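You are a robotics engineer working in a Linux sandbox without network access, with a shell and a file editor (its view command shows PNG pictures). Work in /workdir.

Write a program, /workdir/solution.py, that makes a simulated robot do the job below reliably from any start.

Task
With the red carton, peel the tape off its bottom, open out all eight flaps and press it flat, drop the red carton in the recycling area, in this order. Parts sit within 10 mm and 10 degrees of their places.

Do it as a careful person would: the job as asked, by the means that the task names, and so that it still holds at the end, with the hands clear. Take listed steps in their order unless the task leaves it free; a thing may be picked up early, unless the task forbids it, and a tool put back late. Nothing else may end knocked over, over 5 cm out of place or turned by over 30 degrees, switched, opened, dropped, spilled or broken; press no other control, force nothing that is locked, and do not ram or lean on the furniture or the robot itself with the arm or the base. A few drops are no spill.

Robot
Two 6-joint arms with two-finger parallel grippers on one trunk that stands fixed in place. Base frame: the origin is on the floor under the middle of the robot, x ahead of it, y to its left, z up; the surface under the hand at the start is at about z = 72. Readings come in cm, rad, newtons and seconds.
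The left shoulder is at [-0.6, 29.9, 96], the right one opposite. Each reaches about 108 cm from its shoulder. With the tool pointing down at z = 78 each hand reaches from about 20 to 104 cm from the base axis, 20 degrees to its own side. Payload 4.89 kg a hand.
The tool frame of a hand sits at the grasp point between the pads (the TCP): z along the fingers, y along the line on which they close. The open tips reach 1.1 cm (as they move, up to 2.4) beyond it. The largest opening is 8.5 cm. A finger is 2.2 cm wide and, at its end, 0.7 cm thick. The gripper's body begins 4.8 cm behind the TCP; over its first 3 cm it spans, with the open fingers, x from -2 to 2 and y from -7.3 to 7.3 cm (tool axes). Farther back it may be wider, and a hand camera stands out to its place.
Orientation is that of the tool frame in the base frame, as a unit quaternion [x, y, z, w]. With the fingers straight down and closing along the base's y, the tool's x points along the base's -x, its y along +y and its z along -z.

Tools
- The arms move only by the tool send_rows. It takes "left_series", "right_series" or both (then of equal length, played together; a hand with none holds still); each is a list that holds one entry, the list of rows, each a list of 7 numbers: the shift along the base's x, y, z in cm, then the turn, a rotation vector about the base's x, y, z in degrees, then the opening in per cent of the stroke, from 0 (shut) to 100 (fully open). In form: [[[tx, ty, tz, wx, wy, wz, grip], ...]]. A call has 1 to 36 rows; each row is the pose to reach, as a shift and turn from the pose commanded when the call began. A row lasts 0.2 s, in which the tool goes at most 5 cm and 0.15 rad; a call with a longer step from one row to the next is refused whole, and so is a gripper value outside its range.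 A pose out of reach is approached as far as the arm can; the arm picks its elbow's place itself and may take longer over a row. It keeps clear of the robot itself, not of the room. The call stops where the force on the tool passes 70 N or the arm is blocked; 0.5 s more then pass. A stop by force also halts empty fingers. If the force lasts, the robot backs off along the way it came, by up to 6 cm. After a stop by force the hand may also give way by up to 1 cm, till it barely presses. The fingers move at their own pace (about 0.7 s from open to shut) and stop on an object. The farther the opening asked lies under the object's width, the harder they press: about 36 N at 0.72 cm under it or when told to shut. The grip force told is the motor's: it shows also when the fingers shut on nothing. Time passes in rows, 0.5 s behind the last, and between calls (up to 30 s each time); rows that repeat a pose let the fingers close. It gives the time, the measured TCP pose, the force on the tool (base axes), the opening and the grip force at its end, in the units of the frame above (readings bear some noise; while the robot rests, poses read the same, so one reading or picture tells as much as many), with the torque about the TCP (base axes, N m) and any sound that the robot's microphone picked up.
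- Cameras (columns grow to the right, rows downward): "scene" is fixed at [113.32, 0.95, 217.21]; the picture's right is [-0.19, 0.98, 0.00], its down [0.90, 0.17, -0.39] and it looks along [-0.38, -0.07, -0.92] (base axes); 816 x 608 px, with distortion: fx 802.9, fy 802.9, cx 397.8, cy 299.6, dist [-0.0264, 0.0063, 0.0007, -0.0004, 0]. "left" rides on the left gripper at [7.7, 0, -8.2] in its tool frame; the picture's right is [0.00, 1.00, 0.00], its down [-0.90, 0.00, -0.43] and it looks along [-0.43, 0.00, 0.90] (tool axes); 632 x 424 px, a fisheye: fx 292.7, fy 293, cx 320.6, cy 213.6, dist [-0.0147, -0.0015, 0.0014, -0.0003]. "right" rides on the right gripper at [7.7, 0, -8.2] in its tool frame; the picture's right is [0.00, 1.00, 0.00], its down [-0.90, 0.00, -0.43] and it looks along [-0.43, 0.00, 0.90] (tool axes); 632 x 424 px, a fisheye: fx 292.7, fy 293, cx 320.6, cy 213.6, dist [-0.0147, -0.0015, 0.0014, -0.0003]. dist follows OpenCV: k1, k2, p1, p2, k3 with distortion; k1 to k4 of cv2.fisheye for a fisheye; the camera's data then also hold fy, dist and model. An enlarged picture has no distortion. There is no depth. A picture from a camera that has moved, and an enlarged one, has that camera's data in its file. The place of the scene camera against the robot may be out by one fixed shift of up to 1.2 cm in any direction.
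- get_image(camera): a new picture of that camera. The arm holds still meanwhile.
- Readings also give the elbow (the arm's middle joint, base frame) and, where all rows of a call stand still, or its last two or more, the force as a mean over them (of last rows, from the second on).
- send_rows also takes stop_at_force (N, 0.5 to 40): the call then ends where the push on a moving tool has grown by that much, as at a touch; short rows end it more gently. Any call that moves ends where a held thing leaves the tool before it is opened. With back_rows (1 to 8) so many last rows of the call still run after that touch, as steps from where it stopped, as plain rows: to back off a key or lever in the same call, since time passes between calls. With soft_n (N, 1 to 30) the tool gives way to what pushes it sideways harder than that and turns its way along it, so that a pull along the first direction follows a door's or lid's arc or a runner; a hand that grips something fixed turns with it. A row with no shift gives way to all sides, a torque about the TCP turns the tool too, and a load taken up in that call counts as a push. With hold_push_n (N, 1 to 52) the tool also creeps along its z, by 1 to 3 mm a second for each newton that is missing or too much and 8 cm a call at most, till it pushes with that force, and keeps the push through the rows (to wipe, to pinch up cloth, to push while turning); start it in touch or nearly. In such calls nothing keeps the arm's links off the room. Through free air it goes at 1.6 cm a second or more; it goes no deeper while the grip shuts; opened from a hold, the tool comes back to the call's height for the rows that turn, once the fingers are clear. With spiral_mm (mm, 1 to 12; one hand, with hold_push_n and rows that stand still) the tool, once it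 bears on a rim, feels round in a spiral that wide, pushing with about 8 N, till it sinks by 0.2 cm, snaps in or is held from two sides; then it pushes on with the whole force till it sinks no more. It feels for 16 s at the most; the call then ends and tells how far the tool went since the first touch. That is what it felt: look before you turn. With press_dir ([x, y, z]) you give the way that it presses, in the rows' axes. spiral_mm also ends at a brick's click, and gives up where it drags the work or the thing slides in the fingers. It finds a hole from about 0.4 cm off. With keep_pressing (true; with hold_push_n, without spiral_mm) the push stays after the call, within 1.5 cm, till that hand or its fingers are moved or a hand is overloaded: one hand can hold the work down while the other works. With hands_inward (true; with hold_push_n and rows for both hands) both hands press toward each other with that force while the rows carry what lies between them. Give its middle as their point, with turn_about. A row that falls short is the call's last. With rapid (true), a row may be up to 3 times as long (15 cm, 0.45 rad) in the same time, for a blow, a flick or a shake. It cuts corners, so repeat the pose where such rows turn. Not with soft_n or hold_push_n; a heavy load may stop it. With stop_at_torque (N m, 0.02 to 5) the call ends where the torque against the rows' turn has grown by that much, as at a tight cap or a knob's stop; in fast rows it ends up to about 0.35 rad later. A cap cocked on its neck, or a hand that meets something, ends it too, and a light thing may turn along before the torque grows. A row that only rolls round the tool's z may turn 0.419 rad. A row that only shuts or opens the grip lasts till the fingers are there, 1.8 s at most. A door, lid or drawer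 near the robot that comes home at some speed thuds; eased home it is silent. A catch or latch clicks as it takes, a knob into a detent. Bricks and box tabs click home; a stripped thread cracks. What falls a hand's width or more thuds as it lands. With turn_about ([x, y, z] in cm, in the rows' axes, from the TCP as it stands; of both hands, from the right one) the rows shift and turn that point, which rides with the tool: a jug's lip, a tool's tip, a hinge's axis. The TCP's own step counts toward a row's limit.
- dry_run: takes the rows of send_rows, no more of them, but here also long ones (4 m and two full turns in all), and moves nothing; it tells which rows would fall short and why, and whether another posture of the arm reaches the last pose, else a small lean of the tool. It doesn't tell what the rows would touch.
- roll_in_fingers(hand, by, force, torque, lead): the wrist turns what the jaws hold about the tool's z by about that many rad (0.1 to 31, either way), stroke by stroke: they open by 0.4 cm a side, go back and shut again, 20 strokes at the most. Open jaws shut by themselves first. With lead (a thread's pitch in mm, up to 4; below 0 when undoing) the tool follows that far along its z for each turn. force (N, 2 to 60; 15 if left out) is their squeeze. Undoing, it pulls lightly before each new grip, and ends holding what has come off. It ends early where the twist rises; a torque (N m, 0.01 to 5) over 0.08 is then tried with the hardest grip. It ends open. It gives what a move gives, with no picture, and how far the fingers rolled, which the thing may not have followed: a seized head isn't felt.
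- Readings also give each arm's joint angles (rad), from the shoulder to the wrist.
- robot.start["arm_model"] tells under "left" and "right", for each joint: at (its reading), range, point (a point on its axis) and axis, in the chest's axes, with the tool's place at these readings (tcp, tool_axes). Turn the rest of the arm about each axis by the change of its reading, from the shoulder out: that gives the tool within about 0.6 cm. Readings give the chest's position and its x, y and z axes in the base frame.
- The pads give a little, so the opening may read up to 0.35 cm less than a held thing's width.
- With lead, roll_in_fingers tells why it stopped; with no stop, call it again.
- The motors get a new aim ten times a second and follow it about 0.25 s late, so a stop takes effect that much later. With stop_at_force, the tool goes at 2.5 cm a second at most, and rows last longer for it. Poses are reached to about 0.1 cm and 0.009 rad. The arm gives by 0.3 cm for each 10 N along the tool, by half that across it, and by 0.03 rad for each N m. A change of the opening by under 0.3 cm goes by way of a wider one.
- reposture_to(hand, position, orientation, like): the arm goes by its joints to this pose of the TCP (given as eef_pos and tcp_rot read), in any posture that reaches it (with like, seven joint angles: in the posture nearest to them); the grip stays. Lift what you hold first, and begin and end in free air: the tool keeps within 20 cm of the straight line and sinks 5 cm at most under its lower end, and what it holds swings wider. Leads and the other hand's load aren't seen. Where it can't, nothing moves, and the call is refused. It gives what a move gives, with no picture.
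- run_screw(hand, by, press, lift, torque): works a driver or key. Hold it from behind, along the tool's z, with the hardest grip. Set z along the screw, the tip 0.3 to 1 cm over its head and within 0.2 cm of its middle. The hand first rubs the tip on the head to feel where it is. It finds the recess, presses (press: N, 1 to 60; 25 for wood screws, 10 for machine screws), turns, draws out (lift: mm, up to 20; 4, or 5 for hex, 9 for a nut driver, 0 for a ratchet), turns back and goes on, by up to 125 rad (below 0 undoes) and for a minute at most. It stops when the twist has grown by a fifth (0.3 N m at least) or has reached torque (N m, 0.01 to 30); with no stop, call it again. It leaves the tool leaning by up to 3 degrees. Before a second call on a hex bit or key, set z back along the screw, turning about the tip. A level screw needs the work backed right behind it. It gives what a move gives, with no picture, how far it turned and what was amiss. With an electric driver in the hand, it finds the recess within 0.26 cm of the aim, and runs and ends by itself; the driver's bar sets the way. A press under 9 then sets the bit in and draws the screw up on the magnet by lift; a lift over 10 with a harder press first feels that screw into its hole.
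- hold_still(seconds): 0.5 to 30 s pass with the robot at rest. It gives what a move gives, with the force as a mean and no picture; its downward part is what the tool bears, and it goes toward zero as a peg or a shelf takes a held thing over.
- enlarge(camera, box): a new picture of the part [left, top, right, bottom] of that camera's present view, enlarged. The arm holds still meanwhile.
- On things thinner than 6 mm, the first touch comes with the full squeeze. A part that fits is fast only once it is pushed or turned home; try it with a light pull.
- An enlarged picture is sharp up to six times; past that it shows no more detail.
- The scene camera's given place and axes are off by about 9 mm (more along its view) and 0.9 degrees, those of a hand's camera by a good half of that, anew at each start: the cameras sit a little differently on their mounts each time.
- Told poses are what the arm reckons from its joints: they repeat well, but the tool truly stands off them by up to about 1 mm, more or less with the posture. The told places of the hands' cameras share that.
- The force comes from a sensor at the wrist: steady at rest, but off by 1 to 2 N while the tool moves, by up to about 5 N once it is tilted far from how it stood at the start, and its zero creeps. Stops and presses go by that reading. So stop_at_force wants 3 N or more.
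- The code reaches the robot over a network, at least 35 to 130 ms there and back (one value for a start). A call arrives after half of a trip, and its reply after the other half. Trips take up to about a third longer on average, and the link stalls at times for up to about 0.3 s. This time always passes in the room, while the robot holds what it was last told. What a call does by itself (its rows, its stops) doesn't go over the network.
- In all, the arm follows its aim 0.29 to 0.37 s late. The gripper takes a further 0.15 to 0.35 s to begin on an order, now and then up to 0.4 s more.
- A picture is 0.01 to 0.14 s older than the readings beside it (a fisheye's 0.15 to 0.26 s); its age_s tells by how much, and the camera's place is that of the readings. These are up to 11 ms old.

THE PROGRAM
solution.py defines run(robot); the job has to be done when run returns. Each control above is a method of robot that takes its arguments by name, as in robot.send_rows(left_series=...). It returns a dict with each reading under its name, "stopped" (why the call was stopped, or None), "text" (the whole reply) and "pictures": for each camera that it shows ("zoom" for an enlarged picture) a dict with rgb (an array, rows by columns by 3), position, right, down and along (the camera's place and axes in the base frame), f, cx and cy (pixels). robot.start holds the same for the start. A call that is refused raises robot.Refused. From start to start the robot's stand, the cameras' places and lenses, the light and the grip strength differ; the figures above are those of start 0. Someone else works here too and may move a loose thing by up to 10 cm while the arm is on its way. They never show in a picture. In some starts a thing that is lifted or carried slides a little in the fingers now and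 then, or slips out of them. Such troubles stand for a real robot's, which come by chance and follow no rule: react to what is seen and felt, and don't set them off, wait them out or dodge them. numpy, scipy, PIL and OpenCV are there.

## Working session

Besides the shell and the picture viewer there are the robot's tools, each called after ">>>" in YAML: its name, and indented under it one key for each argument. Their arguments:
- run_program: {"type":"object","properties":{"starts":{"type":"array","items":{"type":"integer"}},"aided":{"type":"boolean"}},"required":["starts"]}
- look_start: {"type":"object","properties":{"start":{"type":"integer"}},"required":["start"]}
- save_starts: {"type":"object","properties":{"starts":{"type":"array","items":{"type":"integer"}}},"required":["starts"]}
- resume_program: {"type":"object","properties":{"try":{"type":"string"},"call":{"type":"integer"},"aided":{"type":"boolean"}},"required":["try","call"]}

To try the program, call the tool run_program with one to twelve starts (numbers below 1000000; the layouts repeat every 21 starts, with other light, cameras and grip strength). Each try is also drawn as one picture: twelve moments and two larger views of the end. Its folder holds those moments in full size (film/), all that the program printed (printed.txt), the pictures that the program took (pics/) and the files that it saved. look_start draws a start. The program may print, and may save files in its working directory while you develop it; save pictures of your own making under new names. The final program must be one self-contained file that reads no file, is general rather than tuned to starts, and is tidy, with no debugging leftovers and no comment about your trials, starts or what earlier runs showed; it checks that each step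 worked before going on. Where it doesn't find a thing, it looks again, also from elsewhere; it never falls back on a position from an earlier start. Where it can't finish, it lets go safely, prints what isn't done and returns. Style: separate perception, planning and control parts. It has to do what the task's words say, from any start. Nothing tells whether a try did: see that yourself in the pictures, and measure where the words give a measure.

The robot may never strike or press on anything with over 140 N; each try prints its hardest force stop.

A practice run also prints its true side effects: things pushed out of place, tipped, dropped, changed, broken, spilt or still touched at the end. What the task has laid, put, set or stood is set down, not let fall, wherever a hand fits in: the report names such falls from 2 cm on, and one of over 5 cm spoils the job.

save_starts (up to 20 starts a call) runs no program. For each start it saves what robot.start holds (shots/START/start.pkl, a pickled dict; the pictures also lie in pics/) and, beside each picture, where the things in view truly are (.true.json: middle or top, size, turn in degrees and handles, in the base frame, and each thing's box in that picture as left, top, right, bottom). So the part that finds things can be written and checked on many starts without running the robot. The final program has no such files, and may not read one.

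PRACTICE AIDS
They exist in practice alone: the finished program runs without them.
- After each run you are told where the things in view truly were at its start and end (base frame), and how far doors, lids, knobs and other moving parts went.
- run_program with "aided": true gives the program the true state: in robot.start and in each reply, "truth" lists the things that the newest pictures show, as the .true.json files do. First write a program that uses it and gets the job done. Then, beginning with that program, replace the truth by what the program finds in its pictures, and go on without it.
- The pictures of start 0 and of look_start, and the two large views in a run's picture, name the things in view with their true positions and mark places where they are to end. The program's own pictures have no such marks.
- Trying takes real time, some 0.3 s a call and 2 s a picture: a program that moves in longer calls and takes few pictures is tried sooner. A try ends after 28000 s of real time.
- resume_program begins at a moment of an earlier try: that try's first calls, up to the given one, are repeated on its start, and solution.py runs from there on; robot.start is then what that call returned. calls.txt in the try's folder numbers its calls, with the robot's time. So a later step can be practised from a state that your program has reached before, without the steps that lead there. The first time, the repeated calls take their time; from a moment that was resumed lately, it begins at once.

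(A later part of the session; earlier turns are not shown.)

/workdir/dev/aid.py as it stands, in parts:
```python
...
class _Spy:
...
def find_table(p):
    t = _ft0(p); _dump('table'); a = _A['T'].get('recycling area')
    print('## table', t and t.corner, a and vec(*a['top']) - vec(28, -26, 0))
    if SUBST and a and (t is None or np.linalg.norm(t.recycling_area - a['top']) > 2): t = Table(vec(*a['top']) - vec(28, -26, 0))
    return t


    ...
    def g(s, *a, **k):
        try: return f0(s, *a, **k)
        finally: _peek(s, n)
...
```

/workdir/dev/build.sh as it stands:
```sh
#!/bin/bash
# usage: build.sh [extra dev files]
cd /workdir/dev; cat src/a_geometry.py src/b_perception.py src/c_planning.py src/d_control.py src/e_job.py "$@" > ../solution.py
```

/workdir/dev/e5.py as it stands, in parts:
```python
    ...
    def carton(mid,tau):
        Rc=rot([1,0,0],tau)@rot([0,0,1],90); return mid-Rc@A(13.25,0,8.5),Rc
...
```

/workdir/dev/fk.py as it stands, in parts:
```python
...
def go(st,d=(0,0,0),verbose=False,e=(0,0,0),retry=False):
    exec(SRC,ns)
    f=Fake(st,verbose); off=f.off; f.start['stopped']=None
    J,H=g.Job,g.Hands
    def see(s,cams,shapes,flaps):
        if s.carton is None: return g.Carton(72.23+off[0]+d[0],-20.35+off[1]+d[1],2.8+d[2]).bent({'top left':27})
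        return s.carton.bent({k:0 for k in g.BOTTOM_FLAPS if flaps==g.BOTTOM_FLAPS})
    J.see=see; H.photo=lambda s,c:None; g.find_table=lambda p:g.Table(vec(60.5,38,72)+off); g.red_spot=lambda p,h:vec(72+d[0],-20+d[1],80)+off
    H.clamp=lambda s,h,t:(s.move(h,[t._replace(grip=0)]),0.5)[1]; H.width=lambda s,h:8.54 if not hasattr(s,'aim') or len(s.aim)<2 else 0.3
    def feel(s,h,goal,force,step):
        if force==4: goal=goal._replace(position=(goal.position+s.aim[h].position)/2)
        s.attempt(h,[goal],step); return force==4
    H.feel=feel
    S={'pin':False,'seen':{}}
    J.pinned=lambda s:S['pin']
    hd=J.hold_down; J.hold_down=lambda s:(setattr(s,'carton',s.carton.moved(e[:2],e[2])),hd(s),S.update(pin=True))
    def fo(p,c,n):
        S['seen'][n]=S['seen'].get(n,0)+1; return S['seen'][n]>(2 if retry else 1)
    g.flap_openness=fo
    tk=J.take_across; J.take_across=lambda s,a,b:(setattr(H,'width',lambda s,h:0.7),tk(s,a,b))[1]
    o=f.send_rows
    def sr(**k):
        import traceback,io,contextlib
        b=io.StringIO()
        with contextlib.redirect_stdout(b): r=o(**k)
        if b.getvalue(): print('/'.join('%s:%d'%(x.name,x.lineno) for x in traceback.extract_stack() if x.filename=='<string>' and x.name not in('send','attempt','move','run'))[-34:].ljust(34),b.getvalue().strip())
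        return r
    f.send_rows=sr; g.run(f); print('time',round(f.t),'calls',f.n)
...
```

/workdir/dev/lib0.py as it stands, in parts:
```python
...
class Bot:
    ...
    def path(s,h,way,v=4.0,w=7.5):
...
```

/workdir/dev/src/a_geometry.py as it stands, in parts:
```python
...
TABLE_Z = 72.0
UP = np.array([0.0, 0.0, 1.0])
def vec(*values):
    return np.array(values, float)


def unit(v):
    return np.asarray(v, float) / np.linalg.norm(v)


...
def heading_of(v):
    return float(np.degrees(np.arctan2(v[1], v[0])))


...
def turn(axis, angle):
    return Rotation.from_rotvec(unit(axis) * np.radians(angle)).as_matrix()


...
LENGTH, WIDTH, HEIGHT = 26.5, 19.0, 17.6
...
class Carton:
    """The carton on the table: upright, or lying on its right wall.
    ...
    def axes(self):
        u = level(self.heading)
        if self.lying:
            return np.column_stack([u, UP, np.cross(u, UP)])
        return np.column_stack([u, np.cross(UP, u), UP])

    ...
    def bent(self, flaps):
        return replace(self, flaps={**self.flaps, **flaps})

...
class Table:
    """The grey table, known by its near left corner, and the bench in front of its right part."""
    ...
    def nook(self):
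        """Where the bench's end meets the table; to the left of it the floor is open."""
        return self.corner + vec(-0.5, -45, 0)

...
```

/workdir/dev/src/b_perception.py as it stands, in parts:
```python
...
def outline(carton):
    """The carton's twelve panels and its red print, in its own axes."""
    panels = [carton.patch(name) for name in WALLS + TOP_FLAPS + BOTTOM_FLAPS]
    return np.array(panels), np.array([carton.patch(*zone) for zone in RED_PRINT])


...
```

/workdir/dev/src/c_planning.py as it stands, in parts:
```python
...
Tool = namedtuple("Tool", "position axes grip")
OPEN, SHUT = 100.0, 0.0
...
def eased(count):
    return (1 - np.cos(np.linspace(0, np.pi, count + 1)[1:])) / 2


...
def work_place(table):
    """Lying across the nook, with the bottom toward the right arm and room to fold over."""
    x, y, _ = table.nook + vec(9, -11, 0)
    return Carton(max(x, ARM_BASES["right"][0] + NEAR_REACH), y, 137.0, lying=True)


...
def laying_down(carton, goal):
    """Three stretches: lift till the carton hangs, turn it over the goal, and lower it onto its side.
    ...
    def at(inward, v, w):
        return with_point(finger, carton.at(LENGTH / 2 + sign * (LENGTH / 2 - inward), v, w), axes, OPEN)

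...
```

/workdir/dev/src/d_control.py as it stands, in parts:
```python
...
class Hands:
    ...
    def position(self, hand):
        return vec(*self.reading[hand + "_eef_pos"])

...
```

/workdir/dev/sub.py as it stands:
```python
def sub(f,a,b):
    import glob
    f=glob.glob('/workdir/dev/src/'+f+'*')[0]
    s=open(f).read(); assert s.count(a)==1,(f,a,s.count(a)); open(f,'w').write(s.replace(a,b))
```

View /workdir/v/m.jpg

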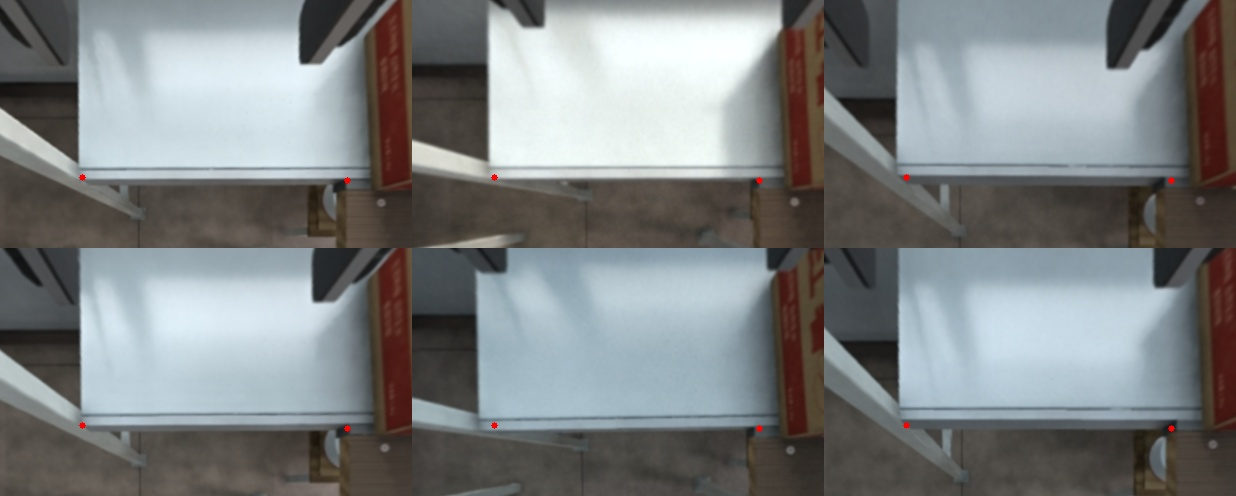

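```bash
cd /workdir/dev; python3 - <<'E'
from sub import sub
sub('a','vec(-0.5, -45, 0)','vec(0.5, -46.5, 0)')
sub('a','vec(28, -26, 0)','vec(29, -27.5, 0)')
sub('c','vec(table.corner[0] - 6.5, table','vec(table.nook[0] - 6.0, table')
sub('c','def laying_down(carton, goal):','def laying_down(carton, goal, table):')
sub('c','''"""Three stretches: lift till the carton hangs, turn it over the goal, and lower it onto its side.
''','''"""Three stretches: lift till the carton hangs, turn it well away from the other cartons, and lower it.
''')
sub('c','''    hung = carton.at(LENGTH / 2, 3, hang_z - TABLE_Z)
    over = goal.middle - top_side * HEIGHT / 2 + UP * (hang_z - TABLE_Z)
''','''    hung = carton.at(LENGTH / 2, 8, hang)
    free = table.nook + vec(0, -12, hang)
    over = goal.middle - top_side * HEIGHT / 2 + UP * hang
''')
sub('c','hang_z = TABLE_Z + diagonal','hang = diagonal')
sub('c','''    swing = [Tool(hung + (over - hung) * k, axes, SHUT) for k in eased(12)]
    swing += [Tool(over, turn(UP, spin * k) @ axes, SHUT) for k in eased(30)]
''','''    way = [hung + (free - hung) * k for k in eased(12)] + [free] * 15
    way += [free + (over - free) * k for k in eased(9)]
    turns = np.r_[eased(32), np.ones(4)] * spin
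    swing = [Tool(place, turn(UP, angle) @ axes, SHUT) for place, angle in zip(way, turns)]
''')
sub('c','np.linspace(0, 40, 15)[1:]','np.linspace(0, 50, 21)[1:]')
sub('e','laying_down(carton, goal))','laying_down(carton, goal, self.table))')
sub('e','stop_at_force=15)','stop_at_force=36)')
E
sed -i 's/g.Table(vec(60.5,38,72)+off)/g.Table(vec(59.5,39.5,72)+off)/' fk.py; sed -i 's/vec(28, -26, 0)/vec(29, -27.5, 0)/g' aid.py
cat > /tmp/a.py <<'E'
import sys; sys.path.insert(0,'/workdir/dev')
import fk; from fk import g,vec,np
# clearance of hanging carton from green carton
for off in (vec(0,0,0),vec(-5,10,0)):
    T=g.Table(vec(59.5,39.5,72)+off); C=g.Carton(72.23+off[0],-20.35+off[1],2.8).bent({'top right':51,'top left':0,'top front':-53,'top back':-29})
    lift,swing,tip=g.laying_down(C,g.work_place(T),T); out=[]
    q=g.outline(C)[0]; q=np.delete(q,7,0); t=np.linspace(0,1,6)[:,None,None,None]; P=(q*t+np.roll(q,1,1)*(1-t)).reshape(-1,3)-vec(13.25,9.65,17.3)
    for tl in lift+swing+tip:
        hz=tl.position[2]-5.4-72; th=np.degrees(np.arcsin(min(1,hz/26.03))-np.arcsin(17.3/26.03))
        if tl in tip[3:] if False else any(tl is x for x in tip[3:]): th=180-np.degrees(np.arcsin(min(1,hz/26.03))+np.arcsin(17.3/26.03))
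        y=tl.axes[:,1]; R=np.column_stack([np.cross(y,g.UP),y,g.UP]); W=P@(R@g.turn([1,0,0],th)).T+tl.position-5.4*g.UP
        out.append(np.linalg.norm(W-np.clip(W,vec(88,-100,72)+off,vec(120,-36,101)+off),axis=1).min())
    print(np.round(out).astype(int))
for st,d in ((0,(0,0,0)),(1,(0,0,0)),(2,(0,0,0)),(2,(10,0,0)),(2,(7,7,20)),(1,(-10,0,0)),(1,(0,10,-20)),(0,(-7,-7,20)),(2,(0,10,0))):
    print('==',st,d); fk.go(st,d=d)
E
python3 /tmp/a.py | grep -v 'repost\|^time\|^The red' | cut -c1-170 | awk '{k=$1; if(k!=p||k=="==")print; p=k}'
```

```text
[ 7  6  6  5  5  5  5  6  6  6  5  5  5  6  6  6  7  8  9 11 13 16 19 20 20 19 16 14 11  9  7  6  6  7  8  9 10 10 10 10  9  8  7  6  6  5  5  5  5  5  5  6  6  7  9 10 1
== 0 (0, 0, 0)
== 1 (0, 0, 0)
== 2 (0, 0, 0)
== 2 (10, 0, 0)
== 2 (7, 7, 20)
cure:976/tip_over:997/lift_off:886 !! call 12 el22 r q[   6   67    2   45   69 -134] err0.125 dq0.34 s0.93
1/secure:974/locate:943/travel:850 !! call 13 el164 l q[ 10  -2  95 116  67 -43] err0.000 dq0.12 s0.92 r q[-153  -38    2  -66   90  161] err3.282 dq3.26 s0.91 rtab=-4(w1
cure:980/hold_down:1014/travel:850 !! call 14 el95 l q[  31   53   32   85   90 -102] err0.000 dq0.10 s0.92 r q[-155  -59   30  -40   90  164] err0.273 dq0.27 s1.00 rself
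tab:1040/square_up:1027/travel:850 !! call 18 el119 r q[-131  -95  119  -39   65  175] err0.980 dq0.25 s0.91 rself=3(fore/body)
1062/pinch_tab:1040/square_up:1030 !! call 19 el124 r q[-131  -95  124  -41   63  175] err1.166 dq0.04 s0.89 rself=5(upper/cam)
1062/pinch_tab:1040/square_up:1031 !! call 20 el123 r q[-131  -95  120  -44   63  175] err1.191 dq0.00 s0.89 rself=6(upper/cam)
1062/pinch_tab:1040/square_up:1035 !! call 21 el124 r q[-130  -95  124  -40   63  175] err1.160 dq0.08 s0.89 rself=5(upper/cam)
1062/pinch_tab:1040/square_up:1029 !! call 22 el135 r q[-105  -95  135   12   23  175] err1.833 dq0.24 s0.39 rself=6(upper/cam)
1062/pinch_tab:1040/square_up:1030 !! call 23 el142 r q[-106  -95  142   11   18  175] err1.827 dq0.07 s0.31
1062/pinch_tab:1040/square_up:1031 !! call 24 el142 r q[-110  -95  135    4   22  175] err1.819 dq0.01 s0.31
1062/pinch_tab:1040/square_up:1035 !! call 25 el143 r q[-106  -95  143   12   18  175] err1.829 dq0.14 s0.30
1205/peel_tape:1062/pinch_tab:1042 !! call 26 el153 r q[-130  -95  152   24   11  175] err2.471 dq0.14 s0.18 rself=2(upper/w3)
1205/peel_tape:1062/pinch_tab:1044 !! call 27 el153 r q[-128  -95  153   28   10  175] err2.436 dq0.05 s0.17 rself=2(upper/w3)
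1205/peel_tape:1062/pinch_tab:1045 !! call 28 el153 r q[-129  -95  153   28   10  175] err2.371 dq0.00 s0.18 rself=2(upper/w3)
1205/peel_tape:1062/pinch_tab:1046 !! call 29 el153 r q[-129  -95  153   28   10  175] err2.352 dq0.00 s0.18 rself=2(upper/w3)
1205/peel_tape:1068/pull_tape:1053 !! call 30 el147 r q[-131  -95  101  -26   47  175] err2.300 dq0.71 s0.26 rself=6(upper/w3)
1205/peel_tape:1070/pull_tape:1053 !! call 31 el102 r q[-130  -95  102  -24   46  175] err1.480 dq0.01 s0.72
1205/peel_tape:1075/pull_tape:1053 !! call 50 el120 r q[-163  -95  117  -35   86  175] err0.928 dq0.03 s0.97 rself=3(fore/body)
peel_tape:1077/put_tape_aside:1084 !! call 56 el109 r q[-170  -95  109   -3  121 -175] err2.243 dq0.13 s0.85 rself=-5(fore/body)
peel_tape:1077/put_tape_aside:1085 !! call 57 el111 r q[-170  -95  111    0  122 -175] err2.288 dq0.01 s0.85 rself=3(fore/w3)
7/put_tape_aside:1086/set_grip:854 !! call 58 el111 r q[-170  -95  111    0  122 -175] err2.288 dq0.00 s0.85 rself=3(fore/w3)
7/put_tape_aside:1087/lift_off:886 !! call 59 el106 r q[-170  -95   96  -17  114 -175] err2.176 dq0.12 s0.87 rself=-1(fore/body)
st:1205/open_flaps:1116/travel:850 !! call 60 el101 r q[-170  -95  101  -18  128 -175] err3.024 dq0.11 s0.79 rself=-5(fore/body)
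:1205/open_flaps:1118/is_open:1093 !! call 61 el101 r q[-170  -95  101  -18  128 -175] err3.024 dq0.00 s0.79 rself=-1(fore/body)
205/open_flaps:1119/open_flap:1104 !! call 62 el164 r q[-170  -95  164  -66  170  175] err3.634 dq5.90 s0.17 rself=-6(fore/w3)
205/open_flaps:1119/open_flap:1105 !! call 63 el164 r q[-170  -95  164  -66  170  175] err3.763 dq0.00 s0.17 rself=-6(fore/w3)
205/open_flaps:1119/open_flap:1109 !! call 64 el164 r q[-170  -95  164  -66  170  175] err3.893 dq0.00 s0.17 rself=-6(fore/w3)
s:1119/open_flap:1110/is_open:1093 !! call 65 el164 r q[-170  -95  164  -66  170  175] err3.562 dq0.00 s0.17 rself=-6(fore/w3)
:1205/open_flaps:1118/is_open:1093 !! call 66 el164 r q[-170  -95  164  -66  170  175] err3.562 dq0.00 s0.17 rself=-6(fore/w3)
205/open_flaps:1119/open_flap:1104 !! call 67 el164 r q[-170  -95  164  -66  170  175] err3.676 dq0.00 s0.17 rself=-6(fore/w3)
205/open_flaps:1119/open_flap:1105 !! call 68 el164 r q[-170  -95  164  -66  170  175] err3.813 dq0.00 s0.17 rself=-6(fore/w3)
205/open_flaps:1119/open_flap:1109 !! call 69 el164 r q[-170  -95  164  -66  170  175] err4.137 dq0.00 s0.17 rself=-6(fore/w3)
s:1119/open_flap:1110/is_open:1093 !! call 70 el164 r q[-170  -95  164  -66  170  175] err3.562 dq0.00 s0.17 rself=-6(fore/w3)
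:1205/open_flaps:1118/is_open:1093 !! call 71 el164 r q[-170  -95  164  -66  170  175] err3.562 dq0.00 s0.17 rself=-6(fore/w3)
205/open_flaps:1119/open_flap:1108 !! call 72 el164 r q[-170  -95  164  -66  170  175] err3.956 dq0.00 s0.17 rself=-6(fore/w3)
205/open_flaps:1119/open_flap:1109 !! call 73 el164 r q[-170  -95  164  -66  170  175] err4.286 dq0.00 s0.17 rself=-6(fore/w3)
s:1119/open_flap:1110/is_open:1093 !! call 74 el164 r q[-170  -95  164  -66  170  175] err3.754 dq0.00 s0.17 rself=-6(fore/w3)
:1205/open_flaps:1118/is_open:1093 !! call 75 el164 r q[-170  -95  164  -66  170  175] err3.562 dq0.00 s0.17 rself=-6(fore/w3)
205/open_flaps:1119/open_flap:1108 !! call 76 el164 r q[-170  -95  164  -66  170  175] err3.522 dq0.00 s0.17 rself=-6(fore/w3)
205/open_flaps:1119/open_flap:1109 !! call 77 el164 r q[-170  -95  164  -66  170  175] err3.233 dq0.00 s0.17 rself=-6(fore/w3)
s:1119/open_flap:1110/is_open:1093 !! call 78 el164 r q[-170  -95  164  -66  170  175] err3.562 dq0.00 s0.17 rself=-6(fore/w3)
ist:1205/fold_flat:1127/travel:850 !! call 79 el164 r q[-170  -95  164  -66  170  175] err3.531 dq0.00 s0.17 rself=-6(fore/w3)
rsist:1205/fold_flat:1128/push:876 !! call 80 el42 l q[  31   53   42   95   90 -102] err0.000 dq0.00 s1.00 rself=-6(fore/w3)
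persist:1205/fold_flat:1129        !! call 81 el85 l q[  29   34   85  120   90 -104] err0.000 dq0.05 s1.00 rself=-6(fore/w3)
t:1205/fold_flat:1130/lift_off:886 !! call 82 el83 l q[  29   30   80  110   90 -104] err0.000 dq0.09 s1.00 rself=-6(fore/w3)
ld_flat:1133/locate:943/travel:850 !! call 83 el164 l q[  9  -3  96 113  61 -53] err0.000 dq0.11 s0.87 r q[-170  -95  164  -66  170  175] err3.438 dq0.00 s0.17 rself=-6(f
ss_flat:1138/locate:943/travel:850 !! call 84 el164 l q[  9  -3  96 113  61 -53] err0.000 dq0.00 s0.87 r q[-170  -95  164  -66  170  175] err3.409 dq0.00 s0.17 rself=-6(f
st:1205/press_flat:1140/travel:850 !! call 85 el164 r q[-170  -95  164  -66  170  175] err3.738 dq0.00 s0.17 rself=-6(fore/w3)
persist:1205/press_flat:1141       !! call 86 el164 r q[-170  -95  164  -66  170  175] err3.889 dq0.00 s0.17 rself=-6(fore/w3)
sist:1205/press_flat:1144/land:880 !! call 87 el164 r q[-170  -95  164  -66  170  175] err3.890 dq0.00 s0.17 rself=-6(fore/w3)
sist:1205/press_flat:1144/land:881 !! call 88 el164 r q[-170  -95  164  -66  170  175] err3.936 dq0.00 s0.17 rself=-6(fore/w3)
/press_flat:1144/land:882/push:876 !! call 89 el164 r q[-170  -95  164  -66  170  175] err3.936 dq0.00 s0.17 rself=-6(fore/w3)
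Setback in press_flat: the carton does not lie flat
persist:1209/withdraw:893          !! call 90 el164 r q[-170  -95  164  -66  170  175] err4.262 dq0.00 s0.17 rself=-6(fore/w3)
persist:1209/withdraw:894          !! call 91 el164 r q[-170  -95  164  -66  170  175] err4.222 dq0.00 s0.17 rself=-6(fore/w3)
ss_flat:1138/locate:943/travel:850 !! call 92 el164 l q[  9  -3  96 113  61 -53] err0.000 dq0.00 s0.87 r q[-170  -95  164  -66  170  175] err5.123 dq0.00 s0.17 rself=-6(f
st:1205/press_flat:1140/travel:850 !! call 93 el164 r q[-170  -95  164  -66  170  175] err5.697 dq0.00 s0.17 rself=-6(fore/w3)
persist:1205/press_flat:1141       !! call 94 el164 r q[-170  -95  164  -66  170  175] err5.947 dq0.00 s0.17 rself=-6(fore/w3)
sist:1205/press_flat:1144/land:880 !! call 95 el164 r q[-170  -95  164  -66  170  175] err5.952 dq0.00 s0.17 rself=-6(fore/w3)
sist:1205/press_flat:1144/land:881 !! call 96 el164 r q[-170  -95  164  -66  170  175] err6.000 dq0.00 s0.17 rself=-6(fore/w3)
/press_flat:1144/land:882/push:876 !! call 97 el164 r q[-170  -95  164  -66  170  175] err6.000 dq0.00 s0.17 rself=-6(fore/w3)
Setback in press_flat: the carton does not lie flat
persist:1209/withdraw:893          !! call 98 el164 r q[-170  -95  164  -66  170  175] err6.227 dq0.00 s0.17 rself=-6(fore/w3)
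persist:1209/withdraw:894          !! call 99 el164 r q[-170  -95  164  -66  170  175] err6.184 dq0.00 s0.17 rself=-6(fore/w3)
ss_flat:1138/locate:943/travel:850 !! call 100 el164 l q[  9  -3  96 113  61 -53] err0.000 dq0.00 s0.87 r q[-170  -95  164  -66  170  175] err6.883 dq0.00 s0.17 rself=-6(
st:1205/press_flat:1140/travel:850 !! call 101 el164 r q[-170  -95  164  -66  170  175] err7.589 dq0.00 s0.17 rself=-6(fore/w3)
persist:1205/press_flat:1141       !! call 102 el164 r q[-170  -95  164  -66  170  175] err7.890 dq0.00 s0.17 rself=-6(fore/w3)
sist:1205/press_flat:1144/land:880 !! call 103 el164 r q[-170  -95  164  -66  170  175] err7.898 dq0.00 s0.17 rself=-6(fore/w3)
sist:1205/press_flat:1144/land:881 !! call 104 el164 r q[-170  -95  164  -66  170  175] err7.948 dq0.00 s0.17 rself=-6(fore/w3)
/press_flat:1144/land:882/push:876 !! call 105 el164 r q[-170  -95  164  -66  170  175] err7.948 dq0.00 s0.17 rself=-6(fore/w3)
Setback in press_flat: the carton does not lie flat
persist:1209/withdraw:893          !! call 106 el164 r q[-170  -95  164  -66  170  175] err8.126 dq0.00 s0.17 rself=-6(fore/w3)
persist:1209/withdraw:894          !! call 107 el164 r q[-170  -95  164  -66  170  175] err8.081 dq0.00 s0.17 rself=-6(fore/w3)
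ss_flat:1138/locate:943/travel:850 !! call 108 el164 l q[  9  -3  96 113  61 -53] err0.000 dq0.00 s0.87 r q[-170  -95  164  -66  170  175] err9.541 dq0.00 s0.17 rself=-6(
st:1205/press_flat:1140/travel:850 !! call 109 el164 r q[-170  -95  164  -66  170  175] err10.209 dq0.00 s0.17 rself=-6(fore/w3)
persist:1205/press_flat:1141       !! call 110 el164 r q[-170  -95  164  -66  170  175] err10.519 dq0.00 s0.17 rself=-6(fore/w3)
sist:1205/press_flat:1144/land:880 !! call 111 el164 r q[-170  -95  164  -66  170  175] err10.527 dq0.00 s0.17 rself=-6(fore/w3)
sist:1205/press_flat:1144/land:881 !! call 112 el164 r q[-170  -95  164  -66  170  175] err10.575 dq0.00 s0.17 rself=-6(fore/w3)
/press_flat:1144/land:882/push:876 !! call 113 el164 r q[-170  -95  164  -66  170  175] err10.575 dq0.00 s0.17 rself=-6(fore/w3)
Setback in press_flat: the carton does not lie flat
persist:1209/withdraw:893          !! call 114 el164 r q[-170  -95  164  -66  170  175] err10.714 dq0.00 s0.17 rself=-6(fore/w3)
persist:1209/withdraw:894          !! call 115 el164 r q[-170  -95  164  -66  170  175] err10.671 dq0.00 s0.17 rself=-6(fore/w3)
withdraw:893                       !! call 116 el96 l q[ -4 -10  79  82  57 -67] err0.000 dq0.07 s0.84 rself=-6(fore/w3)
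withdraw:894                       !! call 117 el79 l q[ -4 -10  79  82  57 -67] err0.000 dq0.00 s0.84 rself=-6(fore/w3)
Not done: pressing it flat; carrying it to the recycling area; placing it wholly inside that area
== 1 (-10, 0, 0)
== 1 (0, 10, -20)
== 0 (-7, -7, 20)
== 2 (0, 10, 0)
```

```bash
cd /workdir/dev; python3 - <<'E'
from sub import sub
sub('c','''    lean = np.clip((np.hypot(*reach[:2]) - 72) * 2.5, 0, 28) * np.cos(
        np.radians(heading_of(reach) - carton.heading))
''','''    lean = np.clip((np.hypot(*reach[:2]) - 74) * 1.5, 0, 15) * unit(reach[:2]) @ carton.axes[:2, 0]
''')
E
cat > /tmp/a.py <<'E'
import sys; sys.path.insert(0,'/workdir/dev')
import fk,io,contextlib
for st,d in ((0,(0,0,0)),(1,(0,0,0)),(2,(0,0,0)),(2,(10,0,0)),(2,(7,7,20)),(2,(7,7,-20)),(1,(7,7,20)),(1,(0,10,0)),(2,(0,10,0))):
    b=io.StringIO()
    with contextlib.redirect_stdout(b): fk.go(st,d=d)
    print('==',st,d,*[l[:170] for l in b.getvalue().splitlines() if '!!' in l][:2],sep='\n   ' if '!!' in b.getvalue() else ' ')
E
sed -i 's/lean = np.clip((np.hypot(\*reach\[:2\]) - 74) \* 1.5, 0, 15) \* unit(reach\[:2\]) @ carton.axes\[:2, 0\]/lean = np.clip((np.hypot(*reach[:2]) - 74) * 1.5, 0, 15) * np.dot(unit(reach[:2]), carton.axes[:2, 0])/' src/c_planning.py; python3 /tmp/a.py; ./build.sh aid.py
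```

```text
== 0 (0, 0, 0)
== 1 (0, 0, 0)
== 2 (0, 0, 0)
== 2 (10, 0, 0)
== 2 (7, 7, 20)
== 2 (7, 7, -20)
== 1 (7, 7, 20)
== 1 (0, 10, 0)
== 2 (0, 10, 0)
```

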